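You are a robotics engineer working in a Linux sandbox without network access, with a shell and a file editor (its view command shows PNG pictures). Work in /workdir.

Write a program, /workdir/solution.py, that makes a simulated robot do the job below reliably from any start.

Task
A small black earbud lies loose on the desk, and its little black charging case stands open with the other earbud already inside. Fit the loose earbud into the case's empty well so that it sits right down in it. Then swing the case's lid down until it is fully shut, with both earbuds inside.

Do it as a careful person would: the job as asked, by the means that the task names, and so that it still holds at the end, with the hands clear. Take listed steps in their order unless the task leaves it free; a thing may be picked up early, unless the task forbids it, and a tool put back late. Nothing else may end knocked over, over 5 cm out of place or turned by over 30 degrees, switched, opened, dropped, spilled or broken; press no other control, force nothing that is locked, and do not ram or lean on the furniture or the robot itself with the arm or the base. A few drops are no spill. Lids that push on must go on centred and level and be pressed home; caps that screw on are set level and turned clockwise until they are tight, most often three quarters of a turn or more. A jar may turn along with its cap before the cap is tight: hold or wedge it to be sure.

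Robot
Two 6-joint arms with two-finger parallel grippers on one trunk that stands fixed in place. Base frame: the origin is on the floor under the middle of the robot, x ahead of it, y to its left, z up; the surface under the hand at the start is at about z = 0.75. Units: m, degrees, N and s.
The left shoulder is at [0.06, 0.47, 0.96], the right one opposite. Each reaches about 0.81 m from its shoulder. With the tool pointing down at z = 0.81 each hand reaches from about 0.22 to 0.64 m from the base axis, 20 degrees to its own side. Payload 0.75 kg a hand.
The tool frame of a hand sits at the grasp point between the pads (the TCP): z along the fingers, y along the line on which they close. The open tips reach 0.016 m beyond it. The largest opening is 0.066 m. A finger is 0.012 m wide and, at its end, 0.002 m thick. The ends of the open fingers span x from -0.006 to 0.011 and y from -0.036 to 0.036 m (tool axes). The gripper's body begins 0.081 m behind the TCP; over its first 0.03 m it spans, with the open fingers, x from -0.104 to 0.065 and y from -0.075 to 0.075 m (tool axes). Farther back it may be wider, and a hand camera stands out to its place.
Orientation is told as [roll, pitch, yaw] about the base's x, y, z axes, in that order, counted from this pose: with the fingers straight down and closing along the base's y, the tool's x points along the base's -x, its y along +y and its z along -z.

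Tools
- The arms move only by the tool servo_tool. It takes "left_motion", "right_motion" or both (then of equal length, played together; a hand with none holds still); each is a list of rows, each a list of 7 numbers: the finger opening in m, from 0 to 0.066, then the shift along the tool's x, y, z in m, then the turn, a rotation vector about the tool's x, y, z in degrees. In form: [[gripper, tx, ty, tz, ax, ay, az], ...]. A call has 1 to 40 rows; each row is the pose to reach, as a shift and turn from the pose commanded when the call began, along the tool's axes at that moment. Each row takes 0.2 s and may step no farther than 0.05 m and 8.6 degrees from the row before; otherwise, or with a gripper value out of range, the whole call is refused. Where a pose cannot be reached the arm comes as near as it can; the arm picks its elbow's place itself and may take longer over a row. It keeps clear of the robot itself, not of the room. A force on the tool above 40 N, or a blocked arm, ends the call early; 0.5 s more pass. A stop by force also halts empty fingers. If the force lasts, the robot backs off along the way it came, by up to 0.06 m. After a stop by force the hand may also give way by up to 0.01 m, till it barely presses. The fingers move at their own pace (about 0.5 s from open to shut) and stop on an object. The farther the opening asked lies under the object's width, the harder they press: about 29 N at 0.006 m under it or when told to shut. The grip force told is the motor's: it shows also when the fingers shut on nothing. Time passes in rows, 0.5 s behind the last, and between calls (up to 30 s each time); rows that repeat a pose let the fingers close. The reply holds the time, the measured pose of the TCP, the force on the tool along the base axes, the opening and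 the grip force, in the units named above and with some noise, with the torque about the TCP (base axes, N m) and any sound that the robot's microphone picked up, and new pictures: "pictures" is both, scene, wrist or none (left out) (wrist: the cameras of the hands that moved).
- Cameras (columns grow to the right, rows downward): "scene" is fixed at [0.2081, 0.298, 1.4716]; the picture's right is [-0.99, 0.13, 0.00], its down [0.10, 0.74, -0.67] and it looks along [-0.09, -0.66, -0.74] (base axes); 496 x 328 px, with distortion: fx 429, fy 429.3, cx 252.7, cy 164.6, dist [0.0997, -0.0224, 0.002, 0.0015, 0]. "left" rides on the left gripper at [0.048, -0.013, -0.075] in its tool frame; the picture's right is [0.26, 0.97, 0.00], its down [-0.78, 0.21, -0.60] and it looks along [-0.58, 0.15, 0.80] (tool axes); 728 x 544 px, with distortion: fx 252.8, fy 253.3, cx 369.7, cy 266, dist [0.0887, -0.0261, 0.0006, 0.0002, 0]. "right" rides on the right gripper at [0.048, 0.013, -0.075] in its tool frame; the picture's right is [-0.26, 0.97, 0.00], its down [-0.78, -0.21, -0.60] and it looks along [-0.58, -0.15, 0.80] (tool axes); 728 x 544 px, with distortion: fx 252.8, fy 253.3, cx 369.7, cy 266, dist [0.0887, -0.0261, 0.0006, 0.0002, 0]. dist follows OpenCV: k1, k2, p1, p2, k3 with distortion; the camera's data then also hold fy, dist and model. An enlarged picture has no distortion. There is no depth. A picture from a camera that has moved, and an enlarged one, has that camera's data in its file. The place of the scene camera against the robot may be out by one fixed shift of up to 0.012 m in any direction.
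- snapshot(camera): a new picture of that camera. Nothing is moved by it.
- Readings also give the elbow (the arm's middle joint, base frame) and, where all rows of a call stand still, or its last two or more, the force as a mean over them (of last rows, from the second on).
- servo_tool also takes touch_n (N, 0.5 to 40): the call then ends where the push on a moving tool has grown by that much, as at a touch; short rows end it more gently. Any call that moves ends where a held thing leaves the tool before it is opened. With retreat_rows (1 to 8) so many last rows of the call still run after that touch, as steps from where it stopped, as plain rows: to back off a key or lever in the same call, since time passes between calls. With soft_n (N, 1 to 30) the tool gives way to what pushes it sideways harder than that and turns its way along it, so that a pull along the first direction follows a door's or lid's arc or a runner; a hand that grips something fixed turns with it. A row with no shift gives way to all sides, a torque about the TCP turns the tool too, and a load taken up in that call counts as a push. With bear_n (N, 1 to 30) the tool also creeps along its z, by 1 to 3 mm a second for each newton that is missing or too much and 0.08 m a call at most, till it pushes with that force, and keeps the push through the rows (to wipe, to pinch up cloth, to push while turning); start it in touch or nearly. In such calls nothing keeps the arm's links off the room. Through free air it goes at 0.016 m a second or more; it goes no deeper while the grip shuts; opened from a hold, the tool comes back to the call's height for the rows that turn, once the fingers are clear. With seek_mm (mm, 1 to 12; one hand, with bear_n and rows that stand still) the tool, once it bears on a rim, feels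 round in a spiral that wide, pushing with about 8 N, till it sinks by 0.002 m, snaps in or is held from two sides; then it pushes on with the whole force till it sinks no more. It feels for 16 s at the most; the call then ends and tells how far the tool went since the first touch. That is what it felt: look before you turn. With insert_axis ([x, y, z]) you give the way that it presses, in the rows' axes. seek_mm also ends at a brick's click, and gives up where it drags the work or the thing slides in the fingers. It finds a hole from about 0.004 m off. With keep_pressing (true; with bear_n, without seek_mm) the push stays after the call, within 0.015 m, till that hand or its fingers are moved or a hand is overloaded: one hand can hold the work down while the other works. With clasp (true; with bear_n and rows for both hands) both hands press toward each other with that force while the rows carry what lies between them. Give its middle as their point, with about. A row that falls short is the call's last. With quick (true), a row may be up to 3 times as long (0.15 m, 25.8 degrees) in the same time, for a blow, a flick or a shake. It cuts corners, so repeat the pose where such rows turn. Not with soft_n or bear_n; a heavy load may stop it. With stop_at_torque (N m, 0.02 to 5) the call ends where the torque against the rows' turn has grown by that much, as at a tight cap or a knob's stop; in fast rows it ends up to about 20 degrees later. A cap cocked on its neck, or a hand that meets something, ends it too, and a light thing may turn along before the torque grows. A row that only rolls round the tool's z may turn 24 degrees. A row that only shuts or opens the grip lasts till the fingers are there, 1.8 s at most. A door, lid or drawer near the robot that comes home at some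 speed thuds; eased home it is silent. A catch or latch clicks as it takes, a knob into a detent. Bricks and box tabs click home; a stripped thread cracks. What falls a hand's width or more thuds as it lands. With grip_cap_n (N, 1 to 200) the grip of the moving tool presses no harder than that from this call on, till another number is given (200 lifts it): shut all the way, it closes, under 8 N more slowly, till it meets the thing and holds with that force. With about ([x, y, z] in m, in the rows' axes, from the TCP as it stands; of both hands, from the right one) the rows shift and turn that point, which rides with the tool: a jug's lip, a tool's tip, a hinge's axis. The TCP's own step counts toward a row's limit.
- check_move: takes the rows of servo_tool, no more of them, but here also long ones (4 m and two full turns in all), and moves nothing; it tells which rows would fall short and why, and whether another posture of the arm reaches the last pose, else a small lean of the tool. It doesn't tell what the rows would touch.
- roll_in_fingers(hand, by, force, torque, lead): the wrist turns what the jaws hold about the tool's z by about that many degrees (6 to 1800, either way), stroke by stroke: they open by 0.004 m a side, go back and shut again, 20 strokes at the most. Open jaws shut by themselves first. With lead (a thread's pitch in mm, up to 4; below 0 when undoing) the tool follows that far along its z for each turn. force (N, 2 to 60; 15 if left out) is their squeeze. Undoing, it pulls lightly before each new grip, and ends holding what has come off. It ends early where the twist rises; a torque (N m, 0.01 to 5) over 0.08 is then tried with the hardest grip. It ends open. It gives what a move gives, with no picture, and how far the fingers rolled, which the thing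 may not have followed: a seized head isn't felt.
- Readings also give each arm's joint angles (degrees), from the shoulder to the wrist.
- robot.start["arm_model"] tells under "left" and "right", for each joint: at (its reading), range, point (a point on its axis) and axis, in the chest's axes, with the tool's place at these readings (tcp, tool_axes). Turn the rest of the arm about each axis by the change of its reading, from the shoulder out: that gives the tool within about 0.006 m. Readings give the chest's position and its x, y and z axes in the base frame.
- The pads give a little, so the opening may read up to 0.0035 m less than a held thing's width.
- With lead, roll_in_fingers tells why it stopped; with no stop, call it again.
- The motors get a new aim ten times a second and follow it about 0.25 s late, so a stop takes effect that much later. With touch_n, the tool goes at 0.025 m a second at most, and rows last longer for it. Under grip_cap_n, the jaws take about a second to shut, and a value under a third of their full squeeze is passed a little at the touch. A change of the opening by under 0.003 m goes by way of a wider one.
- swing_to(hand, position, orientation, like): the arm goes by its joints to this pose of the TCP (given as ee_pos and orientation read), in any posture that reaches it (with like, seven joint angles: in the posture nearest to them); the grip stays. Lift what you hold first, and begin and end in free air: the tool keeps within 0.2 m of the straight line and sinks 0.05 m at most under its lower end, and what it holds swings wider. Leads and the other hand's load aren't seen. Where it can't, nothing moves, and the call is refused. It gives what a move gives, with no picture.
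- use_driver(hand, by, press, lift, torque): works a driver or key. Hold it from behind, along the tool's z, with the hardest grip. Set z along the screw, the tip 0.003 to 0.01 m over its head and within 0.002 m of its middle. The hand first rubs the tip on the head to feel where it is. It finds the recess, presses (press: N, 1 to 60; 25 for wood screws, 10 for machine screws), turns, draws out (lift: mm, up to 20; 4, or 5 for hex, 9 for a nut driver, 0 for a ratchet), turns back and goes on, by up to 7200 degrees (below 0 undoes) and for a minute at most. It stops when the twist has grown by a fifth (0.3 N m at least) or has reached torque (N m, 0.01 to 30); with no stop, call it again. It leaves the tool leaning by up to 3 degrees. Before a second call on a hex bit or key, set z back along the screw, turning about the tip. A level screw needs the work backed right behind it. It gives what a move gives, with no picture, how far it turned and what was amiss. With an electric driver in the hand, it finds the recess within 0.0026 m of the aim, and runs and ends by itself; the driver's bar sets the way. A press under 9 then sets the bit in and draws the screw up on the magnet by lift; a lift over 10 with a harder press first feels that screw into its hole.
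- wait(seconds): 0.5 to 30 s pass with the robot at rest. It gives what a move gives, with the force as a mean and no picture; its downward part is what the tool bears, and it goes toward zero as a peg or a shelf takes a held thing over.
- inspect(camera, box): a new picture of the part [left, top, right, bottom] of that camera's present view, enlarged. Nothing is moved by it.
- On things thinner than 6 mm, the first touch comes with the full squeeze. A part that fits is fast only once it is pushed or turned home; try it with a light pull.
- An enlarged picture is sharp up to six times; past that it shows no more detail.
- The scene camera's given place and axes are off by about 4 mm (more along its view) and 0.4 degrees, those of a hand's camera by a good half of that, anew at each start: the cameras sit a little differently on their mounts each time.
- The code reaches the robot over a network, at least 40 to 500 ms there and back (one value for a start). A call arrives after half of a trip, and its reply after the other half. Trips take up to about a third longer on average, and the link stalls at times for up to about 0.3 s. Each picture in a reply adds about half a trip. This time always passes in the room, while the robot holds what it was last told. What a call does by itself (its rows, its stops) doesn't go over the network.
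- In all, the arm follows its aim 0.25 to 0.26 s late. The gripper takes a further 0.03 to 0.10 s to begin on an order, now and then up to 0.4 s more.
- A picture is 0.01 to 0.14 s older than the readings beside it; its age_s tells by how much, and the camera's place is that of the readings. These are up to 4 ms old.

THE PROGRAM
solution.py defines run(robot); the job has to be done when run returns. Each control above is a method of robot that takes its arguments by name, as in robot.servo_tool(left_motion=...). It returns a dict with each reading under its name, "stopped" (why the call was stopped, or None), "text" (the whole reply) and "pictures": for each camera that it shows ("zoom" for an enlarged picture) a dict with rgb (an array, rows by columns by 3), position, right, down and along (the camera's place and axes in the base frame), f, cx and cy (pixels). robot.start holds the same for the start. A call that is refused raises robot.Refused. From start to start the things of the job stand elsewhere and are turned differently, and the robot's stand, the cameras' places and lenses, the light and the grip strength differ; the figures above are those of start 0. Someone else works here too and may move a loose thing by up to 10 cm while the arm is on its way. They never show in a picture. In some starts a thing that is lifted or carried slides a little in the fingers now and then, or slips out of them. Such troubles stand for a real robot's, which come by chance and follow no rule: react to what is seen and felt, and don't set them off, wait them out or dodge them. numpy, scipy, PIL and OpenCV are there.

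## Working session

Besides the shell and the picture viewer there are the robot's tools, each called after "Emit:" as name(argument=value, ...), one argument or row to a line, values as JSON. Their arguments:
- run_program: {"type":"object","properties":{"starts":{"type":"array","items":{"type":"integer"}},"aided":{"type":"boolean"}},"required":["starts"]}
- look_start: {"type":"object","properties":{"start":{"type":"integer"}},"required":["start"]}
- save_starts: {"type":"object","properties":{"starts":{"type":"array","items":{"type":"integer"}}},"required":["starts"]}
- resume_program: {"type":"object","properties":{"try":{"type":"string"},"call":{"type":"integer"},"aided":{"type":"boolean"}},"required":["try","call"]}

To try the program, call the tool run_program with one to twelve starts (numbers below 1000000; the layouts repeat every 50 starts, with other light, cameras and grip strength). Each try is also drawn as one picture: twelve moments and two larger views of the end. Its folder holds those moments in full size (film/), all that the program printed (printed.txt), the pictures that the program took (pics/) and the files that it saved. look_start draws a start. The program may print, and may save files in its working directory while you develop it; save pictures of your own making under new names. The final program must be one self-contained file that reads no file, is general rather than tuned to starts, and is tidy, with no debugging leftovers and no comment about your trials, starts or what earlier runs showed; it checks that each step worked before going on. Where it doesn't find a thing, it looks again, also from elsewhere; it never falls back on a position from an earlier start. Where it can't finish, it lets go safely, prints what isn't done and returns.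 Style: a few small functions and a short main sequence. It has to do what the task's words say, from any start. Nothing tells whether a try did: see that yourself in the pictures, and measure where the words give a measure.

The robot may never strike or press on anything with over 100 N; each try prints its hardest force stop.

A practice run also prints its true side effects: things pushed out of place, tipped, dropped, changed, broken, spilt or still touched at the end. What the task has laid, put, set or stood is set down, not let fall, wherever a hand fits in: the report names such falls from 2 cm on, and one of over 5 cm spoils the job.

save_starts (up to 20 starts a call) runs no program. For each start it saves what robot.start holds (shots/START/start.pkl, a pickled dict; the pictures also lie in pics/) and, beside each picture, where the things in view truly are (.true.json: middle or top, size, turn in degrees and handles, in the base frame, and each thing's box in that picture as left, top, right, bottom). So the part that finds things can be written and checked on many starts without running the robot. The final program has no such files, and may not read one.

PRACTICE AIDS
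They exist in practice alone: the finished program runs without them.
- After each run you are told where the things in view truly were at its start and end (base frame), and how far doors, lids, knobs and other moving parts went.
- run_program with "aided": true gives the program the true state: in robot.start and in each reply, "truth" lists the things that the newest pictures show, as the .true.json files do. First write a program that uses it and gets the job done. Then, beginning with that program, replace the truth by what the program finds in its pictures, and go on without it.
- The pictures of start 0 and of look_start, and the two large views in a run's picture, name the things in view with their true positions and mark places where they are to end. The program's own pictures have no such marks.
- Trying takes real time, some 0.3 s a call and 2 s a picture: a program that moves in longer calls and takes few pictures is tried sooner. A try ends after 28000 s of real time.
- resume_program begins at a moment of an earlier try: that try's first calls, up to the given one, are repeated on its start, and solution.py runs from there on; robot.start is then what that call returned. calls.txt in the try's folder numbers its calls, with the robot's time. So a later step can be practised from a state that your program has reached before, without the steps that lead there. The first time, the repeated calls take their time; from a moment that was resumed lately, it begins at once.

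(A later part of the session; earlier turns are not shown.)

```bash
cd /workdir && cat src/c_hand.py src/d_steps.py
```

```text
# ---------------------------------------------------------------- hands

JOINTS = [0, 1, 3, 4, 5, 6]   # of the seven that are read, one is fixed
ELBOW = 2
FRICTION = np.array([0.14, 0.42, 0.4, 0.12, 0.18, 0.12])   # about the angles by which it makes the joints trail


class Arm:
    """The six joints of an arm, from the robot's model of it."""

    def __init__(self, start, side):
        model, chest = start["arm_model"][side], np.multiply(start["chest position"], 1000)
        self.at, self.axes, points = (np.array(model[key])[JOINTS] for key in ("at", "axis", "point"))
        self.points = points * 1000 + chest
        self.tool = shift(*np.multiply(model["tcp"], 1000) + chest) @ turn(*rotvec(np.transpose(model["tool_axes"])))
        self.friction = FRICTION

    def forward(self, joints):
        """The tool's place, and how it shifts and turns with each joint."""
        link, points, axes = np.eye(4), [], []
        for point, axis, by in zip(self.points, self.axes, joints - self.at):
            points.append(carry(link, point))
            axes.append(link[:3, :3] @ axis)
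            link = link @ shift(*point) @ turn(*axis * by) @ shift(*-point)
        tool = link @ self.tool
        return tool, np.c_[np.radians(np.cross(axes, tool[:3, 3] - points)), axes].T

    def solve(self, tool, near):
        """The joint angles that put the tool in this place, with the elbow bent the usual way."""
        joints = near.copy()
        joints[ELBOW] = max(joints[ELBOW], 25)
        for _ in range(30):
            now, slopes = self.forward(joints)
            step = np.linalg.solve(slopes, np.r_[tool[:3, 3] - now[:3, 3], rotvec(tool @ inv(now))])
            joints = joints + step / max(1, np.abs(step).max() / 20)
            if np.abs(step).max() < 0.05:
                return (joints + 180) % 360 - 180
        raise Failed("a place is out of the arm's reach")

    def lag(self, joints, heading=0.0):
        """How far the joints trail their aims: by their sag and, heading up (1) or down (-1), by their friction."""
        reach = norm((self.forward(joints)[0][:3, 3] - self.points[1])[:2]) / 1000
        sag, strain = reach * np.array([[0, -3.1, 1.2, 0, 0, 0], [0, 1.45, 0, 0, 0, 0]])
        return sag + heading * (self.friction + strain)


class Hand:
    """An arm with its gripper and camera. Its place lies between the fingertips and has the tool's axes."""

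    def __init__(self, robot, side):
        self.robot, self.side, self.arm = robot, side, Arm(robot.start, side)
        self.clicks = 0
        self.note(robot.start)
        self.lens = robot.start["pictures"][side]
        self.mount = inv(self.tool) @ camera_of(self.lens)
        self.aim, self.asked = self.joints + self.arm.lag(self.joints), 66.0
        self.tips, self.tips_share, self.lightest = TIPS, 0.0, 0
        self.skew, self.squared = np.eye(4), False   # turns the tool as read into the tool as it is
        self.held = self.origin = None               # the gripped earbud's place in the hand, and where it stood
        self.trail = []                              # the places that the hand has gone to since it gripped

    def call(self, control, **arguments):
        try:
            return getattr(self.robot, control)(**arguments)
        except self.robot.Refused as refusal:
            raise Failed(f"a call was refused: {refusal}") from refusal

    def note(self, reply):
        roll, pitch, heading = reply[self.side + "_orientation"]
        self.tool = (shift(*np.multiply(reply[self.side + "_ee_pos"], 1000))
                     @ turn(z=heading) @ turn(y=pitch) @ turn(x=roll) @ DOWN)
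        self.joints = np.array(reply[self.side + "_joint angles"])[JOINTS]
        with suppress(Failed):   # the tool's place is the finer reading, unless the arm is stretched out
            self.joints = self.arm.solve(self.tool, self.joints)
        self.opening = 1000 * reply[self.side + "_opening"]
        self.clicks += "click" in str(reply.get("heard"))

    @property
    def place(self):
        return turned(self.tool, self.skew) @ self.tips

    @property
    def camera(self):
        return turned(self.tool, self.skew) @ self.mount

    @property
    def holds(self):
        return self.held is not None and self.opening > self.asked + 2

    def joints_at(self, place, near):
        return self.arm.solve(turned(place @ inv(self.tips), inv(self.skew)), near)

    def path(self, goal):
        """Joint angles along the straight line to the goal, turning the way that the wrist's range allows."""
        start, way = self.place, [self.joints]
        change = self.joints_at(goal, self.joints) - self.joints
        spin = change[0] * self.arm.axes[0, 2] + change[5] * self.arm.axes[5, 2]
        count = int(max(distance(start, goal) / 25, abs(spin) / 7, angle(start, goal) / 7)) + 1
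        for share in np.linspace(0, 1, count + 1)[1:]:
            place = between(start, turned(goal, turn(z=-spin)), share)
            way.append(self.joints_at(turned(place, turn(z=share * spin)), way[-1]))
        return way

    def rows(self, aims):
        """The rows that lead from the first of these tool places through the others."""
        rows, spin = [], np.zeros(3)
        for step in inv(aims[0]) @ aims[1:]:
            short = rotvec(step)
            spin = min(short, short * (1 - 360 / (norm(short) + 1e-12)), key=lambda way: norm(way - spin))
            rows.append(np.r_[self.asked / 1000, step[:3, 3] / 1000, spin].tolist())
        return {self.side + "_motion": rows}

    def reaches(self, goal, bend=38):
        """Whether the joints get there, well inside their ranges and with the elbow bent this much."""
        try:
            joints = self.joints_at(goal, self.joints)
        except Failed:
            return False
        return joints[ELBOW] > bend and abs(joints[5]) < 160

    def keeps_clear(self, goal):
        """Whether the hand keeps clear of the robot itself on its way down to the goal, with some room to spare."""
        try:
            way = self.path(shift(-6, 0, 60) @ goal)[:0:-6][::-1] + self.path(shift(-6, 0, -3) @ goal)[-1:]
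        except Failed:
            return False
        aims = [self.arm.forward(joints)[0] for joints in [self.aim] + way]
        return "every row is in reach" in self.call("check_move", **self.rows(aims))["text"]

    def drive(self, aims):
        """Leads the joints' aim through these angles."""
        places = [self.arm.forward(joints)[0] for joints in [self.aim] + aims]
        steps, self.aim = places[:1], aims[-1]
        for a, b in zip(places, places[1:]):
            count = int(max(distance(a, b) / 45, angle(a, b) / 8.4)) + 1
            steps += [between(a, b, (k + 1) / count) for k in range(count)]
        for k in range(0, len(steps) - 1, 20):
            reply = self.call("servo_tool", **self.rows(steps[k:k + 21]))
            self.note(reply)
            if reply["stopped"]:
                self.aim = self.joints + self.arm.lag(self.joints)
                raise Failed(f"a move was stopped: {reply['stopped']}")

    def move(self, goal, touching=False):
        """Goes straight to the goal with each joint led by its lag, and ends with the joints at ease."""
        way, aims = self.path(goal), []
        for a, b in zip(way, way[1:]):
            heading = np.clip((b - a) / 0.08, -1, 1)
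            lead = self.arm.lag(b, heading)
            aims += [b + lead] if aims else [a + lead, b + lead]
        rest = self.arm.lag(b)
        self.drive(aims[:-1] + [b + left * (a - b) + lead for left in (0.4, 0.1, 0.01, 0)]
                   + [b + rest + left * (lead - rest) for left in (0.3, 0.05, 0)])
        if not touching:
            self.trail.append(goal)
            self.aim = self.joints + rest + np.clip((b - self.joints) / 2, -0.25, 0.25)
            short = heading * np.clip(b - self.joints, -0.4, 0.4)
            self.arm.friction = np.maximum(self.arm.friction + 0.2 * short, FRICTION / 3)

    def set_opening(self, opening):
        if opening != self.asked:
            self.asked = min(opening, 66.0)
            self.drive([self.aim] * 2)

    def view(self, box):
        """An enlarged picture of this part of the camera's view."""
        picture = self.call("inspect", camera=self.side, box=[int(side) for side in box])["pictures"]["zoom"]
        self.tool = camera_of(picture) @ inv(self.mount)
        self.joints = self.arm.solve(self.tool, self.joints)
        return View(picture, self.camera, solids(self.place, fingers(self.opening)))

    def view_of(self, shape, place, margin):
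        """An enlarged picture of a shape, with a margin round it."""
        whole = View(self.lens, self.camera)
        pixels = whole.project(np.vstack(solids(place, shape)))
        half = np.ptp(pixels, axis=0) / 2 + margin * whole.pixels_per_mm(place[:3, 3]) + 4
        half = np.array([4, 3]) * np.clip(max(half / [4, 3]), 15.2, 80)
        middle = np.clip((pixels.min(0) + pixels.max(0)) / 2, half, whole.size - half)
        return self.view([*middle - half, *middle + half])

    def look(self, shape, guess, radius, hidden=()):
        """The place of a shape that should lie within radius of the guess."""
        for within, twist in ((radius, 10), (2 * radius, 50)):
            view = self.view_of(shape, guess, within)
            view.hidden += hidden
            share, place = locate(view, shape, guess, within, twist)
            if share > (0.75 if shape is BUD else 0.6):
                return place
        raise Failed(f"the {'earbud' if shape is BUD else 'case'} is not to be seen as and where it should be")

    def measure_tips(self):
        """Finds the wide open fingertips in the lightest pixels of all their pictures, free of dark things behind."""
        if self.tips_share < 0.9:
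            picture, tool = self.view([245, 150, 495, 338]).picture, turned(self.tool, self.skew)
            self.lightest = np.maximum(self.lightest, picture["rgb"])
            view = View({**picture, "rgb": self.lightest}, self.camera)
            self.tips_share, place = locate(view, fingers(self.opening), tool @ TIPS, 6, 0, [9] * 3 + [0.01] * 3)
            self.tips = inv(tool) @ place

    def correct(self, by, place):
        """Turns the readings, and with them the place of a thing seen from here that stands on the desk."""
        self.skew = by @ self.skew
        return upright(shift(*self.tool[:3, 3]) @ by @ shift(*-self.tool[:3, 3]) @ place)

    def level(self, place):
        """Corrects the readings by the seeming tilt of a thing that stands on the desk; gives its place."""
        return self.correct(turn(*0.7 * np.degrees(np.cross(place[:3, 2], [0, 0, 1]))), place)

    def square(self, shape, place):
        """Corrects the readings' heading by how a thing seems to shift as the hand goes by; gives its place."""
        start = self.tool
        self.move(shift(y=np.copysign(60, place[1, 3] - start[1, 3])) @ self.place)
        self.measure_tips()
        again = self.look(shape, place, 20)
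        went = complex(*(self.tool - start)[:2, 3])
        seemed = went - complex(*(again - place)[:2, 3])
        return self.correct(turn(z=np.angle(went / seemed, deg=True)), again)


# ---------------------------------------------------------------- finding

PARKS = {"left": shift(300, 250, DESK_Z + 220) @ DOWN, "right": shift(230, -290, DESK_Z + 220) @ DOWN}


def lookout(x, y, roll=0):
    return shift(x, y, DESK_Z + 150) @ turn(x=roll) @ turn(y=15) @ DOWN


def find(hand, from_afar, shape, lookouts):
    """Looks for a thing on the desk from one place after another."""
    for spot in lookouts:
        hand.move(lookout(*spot))
        hand.set_opening(66)
        hand.measure_tips()
        view = hand.view([182, 30, 546, 303])
        share, place = best_of(locate(view, from_afar, guess, 3) for _, guess in search(view, from_afar[:len(TUB)]))
        if share > 0.55:
            share, place = locate(hand.view_of(shape, place, 5), shape, place, 3)
        if share > 0.7 and hand.tips_share > 0.5:
            place = hand.level(place)
            if not hand.squared:
                place, hand.squared = hand.square(shape, place), True
            return place
    raise Failed(f"the {'open case' if shape is CASE else 'earbud'} is not to be found")


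def find_case(hand):
    return find(hand, CASE, CASE, [(270, -190), (270, -80), (250, -280), (240, -140), (300, -140)])


def find_earbud(hand, case):
    """The places of the case and the loose earbud; if they are close, as seen together."""
    lookouts = [(270, -30), (270, -170), (270, 40, 20), (300, -90), (300, 10, 20), (240, -100), (260, -250)]
    bud = find(hand, FAR_BUD, BUD, lookouts)
    if distance(bud, case) < 100:
        hand.move(lookout(*(bud + case)[:2, 3] / 2))
        case = hand.level(hand.look(CASE, case, 15))
        bud = upright(hand.look(BUD, bud, 15))
    return case, bud


def over(case, x, y, z):
    return case @ shift(x, y, z) @ turn(z=90) @ turn(y=LEAN) @ DOWN


def look_into(hand, case):
    """The case's place, and that of the earbud in the well's axes, or None if it is not there."""
    hand.move(over(case, -15, 20, 60))
    case = hand.level(hand.look(CASE, case, 12))
    share, bud = locate(hand.view_of(BUD, case @ WELL, 8), BUD, case @ WELL, 6)
    return case, inv(case @ WELL) @ bud if share > 0.7 else None


# ---------------------------------------------------------------- gripping

def grip_of(twist, lean):
    """A place of the fingertips in the earbud's axes."""
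    return shift(z=GRIP_HEIGHT) @ turn(z=twist) @ turn(y=lean) @ DOWN


WELL_GRIP = grip_of(90, LEAN)   # the one grip for which the case has room


def width(grip):
    return np.ptp(carry(inv(grip), BUD_BOX)[:, 1])


def room(hand, grip, bud, case):
    """The gap between the case and the fingers on their way down, or the camera's line of sight."""
    swept = [np.vstack([points, points + [0, 0, 60]]) for points in solids(bud @ grip, fingers(width(grip) + 2 * GAP))]
    sight = np.vstack([carry(bud, BUD_MARK), (bud @ grip @ inv(hand.tips) @ hand.mount)[:3, 3]])
    return clearance(swept + [sight], solids(case, CASE))


def can_grip(hand, grip, bud):
    """Whether the arm reaches the grip without being stretched, which makes it unsteady."""
    return hand.reaches(bud @ grip, bend=54) and hand.reaches(shift(z=60) @ bud @ grip)


def merit(hand, twist, lean, bud, case):
    """Rates a grip by its room, by how plain it is and by how easily the arm holds it."""
    place = bud @ grip_of(twist, lean)
    elbow, wrist_x = hand.joints_at(place, hand.joints)[ELBOW], carry(place, [0, 0, -100])[0]
    return (min(room(hand, grip_of(twist, lean), bud, case), 8) + min(elbow, 75) / 10 + min(wrist_x, 245) / 8
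            - abs(lean - LEAN) / 10 - 3 * (twist % 90 > 0) - 2 * (twist % 45 > 0))


def other_grip(hand, bud, case):
    """The grip with which the hand gets at the earbud best, or None."""
    hand.set_opening(OPEN)
    choices = [(twist, lean) for twist in range(0, 360, 15) for lean in (0, 12, -12, 24, -24)
               if can_grip(hand, grip_of(twist, lean), bud)]
    for twist, lean in sorted(choices, key=lambda choice: -merit(hand, *choice, bud, case)):
        grip = grip_of(twist, lean)
        if room(hand, grip, bud, case) > 0 and hand.keeps_clear(bud @ grip):
            return grip


def approach(hand, bud, grip, height, within, radius):
    """Brings the fingertips to this height over their grip by sight; gives the earbud's place."""
    for tries in range(8):
        hand.move(shift(z=height) @ bud @ grip)
        bud = hand.level(hand.look(BUD, bud, radius))
        off = (hand.place - shift(z=height) @ bud @ grip)[:3, 3]
        if norm(off) < within + 0.15 * tries:
            return bud
        if height == 0 and off[2] > 4:
            raise Failed("a finger has come down on something")
    raise Failed("the hand does not come to rest over the earbud")


def pick(hand, bud, grip):
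    """Grips the earbud and lifts it a little."""
    hand.set_opening(width(grip) + 2 * GAP)
    planned = bud
    for height, within, radius in ((60, 15, 18), (15, 1.8, 6), (0, 1.4, 4)):
        bud = approach(hand, bud, grip, height, within, radius)
        if distance(bud, planned) > 22 or angle(bud, planned) > 12:
            raise Failed("the earbud has been moved")
    hand.set_opening(SQUEEZE)
    hand.held, hand.origin, hand.trail = inv(hand.place) @ bud, bud, []
    hand.move(shift(z=12) @ hand.place)
    look_in_hand(hand)


def look_in_hand(hand):
    """Measures how the earbud sits in the fingers."""
    if not hand.holds:
        raise Failed("the fingers hold nothing")
    place = hand.look(BUD, hand.place @ hand.held, 4)
    hand.held = inv(hand.place) @ place


def grip_height(hand):
    """The height of the fingertips over the held earbud's underside; it grows as the earbud slides."""
    return inv(hand.held)[2, 3]


def carry_to(hand, case, goal):
    """Carries the earbud low and round the lid, to a place on the side of the empty well."""
    x, y = (inv(case) @ hand.place @ hand.held)[:2, 3]
    stops = [] if x < -60 else [(x, y), (x, -20), (-60, -20)] if x > 0 and 0 < y < 55 else [(x, y), (-60, y)]
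    for stop in stops:
        hand.move(moved_to(hand.place @ hand.held, carry(case, [*stop, 26])) @ inv(hand.held))
    hand.move(moved_to(hand.place @ hand.held, goal[:3, 3]) @ inv(hand.held))
    hand.move(goal @ inv(hand.held))
    look_in_hand(hand)


def stand(hand, spot):
    """Stands the held earbud on the desk and lets go."""
    hand.move(shift(z=10) @ spot @ inv(hand.held))
    hand.move(shift(z=-2.5) @ spot @ inv(hand.held), touching=True)
    let_go(hand, 2 * GAP, 60)


def set_down(hand, right, case):
    """Stands the earbud on a free spot of the desk, so that the right hand can take it for the well."""
    spots = [shift(case[0, 3] + 20, case[1, 3] + aside, hand.origin[2, 3]) @ turn(z=yaw(case) + twist)
             for twist in (0, 40, -40, 80, -80, 130, -130, 180) for aside in (100, 140, 180, 220)]
    for spot in spots:
        place = spot @ inv(hand.held)
        if can_grip(right, WELL_GRIP, spot) and hand.reaches(place) and hand.keeps_clear(place):
            carry_to(hand, case, shift(z=16) @ spot)
            return stand(hand, spot)
    raise Failed("there is no spot to set the earbud down")


def let_go(hand, wider, rise):
    hand.held = None
    hand.set_opening(hand.opening + wider)
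    hand.move(shift(z=rise) @ hand.place)


def withdraw(hand):
    """Takes what the hand holds back the way it came, and parks the hand."""
    with suppress(Failed):
        hand.drive([hand.aim] * 2)
        if hand.holds:
            for place in hand.trail[::-1]:
                hand.move(place)
            stand(hand, moved_to(upright(hand.place @ hand.held), hand.origin[:3, 3]))
    with suppress(Failed):
        if hand.held is not None:   # fingers that seem empty may still pinch the ear tip
            let_go(hand, GAP, 30)
    with suppress(Failed):
        if hand.place[2, 3] < DESK_Z + 100:
            hand.move(shift(z=60) @ hand.place)
        hand.move(PARKS[hand.side])


# ---------------------------------------------------------------- the job

def look_at_case(hand, case, radius):
    return hand.level(hand.look(CASE, case, radius, solids(hand.place @ hand.held, BUD)))


def lower_into_well(hand, case):
    """Lowers the held earbud into the well by sight and lets go; gives the case's place."""
    case = look_at_case(hand, case, 12)
    hand.move(case @ shift(-50, 0, 26) @ inv(hand.held))
    height = 22
    for tries in range(16):
        lowest = WELL_DEPTH - grip_height(hand)   # the fingertips stay above the well
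        hand.move(case @ WELL @ shift(z=max(height, lowest)) @ inv(hand.held), touching=height == 0)
        case = look_at_case(hand, case, 5)
        look_in_hand(hand)
        off = inv(case @ WELL) @ hand.place @ hand.held
        if height == 0 and off[2, 3] < 4.5 + 0.1 * tries:
            let_go(hand, 3.5, 30)
            return case
        centred = norm(off[:2, 3]) < (2 if height == 22 else 1) + 0.06 * tries
        height = {22: 12, 12: 0, 0: 12}[height] if centred or height == 0 else height
    raise Failed("the earbud does not go into the well")


def choose_grip(right, left, bud, case):
    """The hand for the earbud, the earbud's place as that hand sees it, and the grip."""
    right.set_opening(OPEN)
    if can_grip(right, WELL_GRIP, bud) and room(right, WELL_GRIP, bud, case) > 4 and right.keeps_clear(bud @ WELL_GRIP):
        return right, bud, WELL_GRIP
    hand, grip = right, other_grip(right, bud, case)
    if grip is None:
        withdraw(right)
        bud = find(left, FAR_BUD, BUD, [(270, bud[1, 3] + 30), (300, bud[1, 3] + 60), (250, bud[1, 3])])
        hand, grip = left, other_grip(left, bud, case)
    if grip is None:
        raise Failed("no hand gets at the earbud")
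    return hand, bud, grip


def move_earbud(right, left, case):
    """Takes the loose earbud to its well or, if the grip will not do for that, to a spot for a new grip."""
    case, bud = find_earbud(right, case)
    hand, bud, grip = choose_grip(right, left, bud, case)
    pick(hand, bud, grip)
    if grip is WELL_GRIP:
        carry_to(hand, case, case @ shift(-62, 14, 26))
        if grip_height(hand) < GRIP_HEIGHT + 3:
            return lower_into_well(hand, case)
    set_down(hand, right, case)
    if hand is left:
        withdraw(left)
    return case


def seat_earbud(right, left):
    """Moves the earbud until it is seen to sit right down in its well; gives the case's place."""
    case = find_case(right)
    for _ in range(5):
        case, off = look_into(right, case)
        if off is None:
            case = move_earbud(right, left, case)
        elif tilt(off) < 6 and abs(off[2, 3]) < 1.8:
            return case
    raise Failed("the earbud does not sit right down in its well")


def shut_lid(hand, case):
    """Pushes the lid over from behind with the fingertips and presses it home, till its catch clicks."""
    hand.set_opening(12)
    clicks = hand.clicks
    for deeper in (0, 1.5, 3):
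        hand.move(over(case, 0, 50, 62))
        hand.move(over(case, 0, 48, 42))
        for swing in (100, 88, 72, 54, 36, 18, -4):
            _, y, z = carry(lid_at(swing), [0, -10, 29.4 - deeper])
            hand.move(over(case, 0, y + 5, z), touching=swing < 20)
        hand.move(shift(z=35) @ hand.place)
        if hand.clicks > clicks:
            hand.move(over(case, 0, 10, 70))
            hand.look(SHUT_CASE, case, 10)
            return
    raise Failed("the lid's catch does not click")


def run(robot):
    right, left = Hand(robot, "right"), Hand(robot, "left")
    undone = "the earbud is not in its well and the lid is not shut"
    for _ in range(ATTEMPTS):
        try:
            withdraw(left)
            case = seat_earbud(right, left)
            undone = "the lid is not shut"
            shut_lid(right, case)
            return
        except Failed as trouble:
            print("Trouble:", trouble)
        finally:
            withdraw(right)
    withdraw(left)
    print("Not done:", undone)
```

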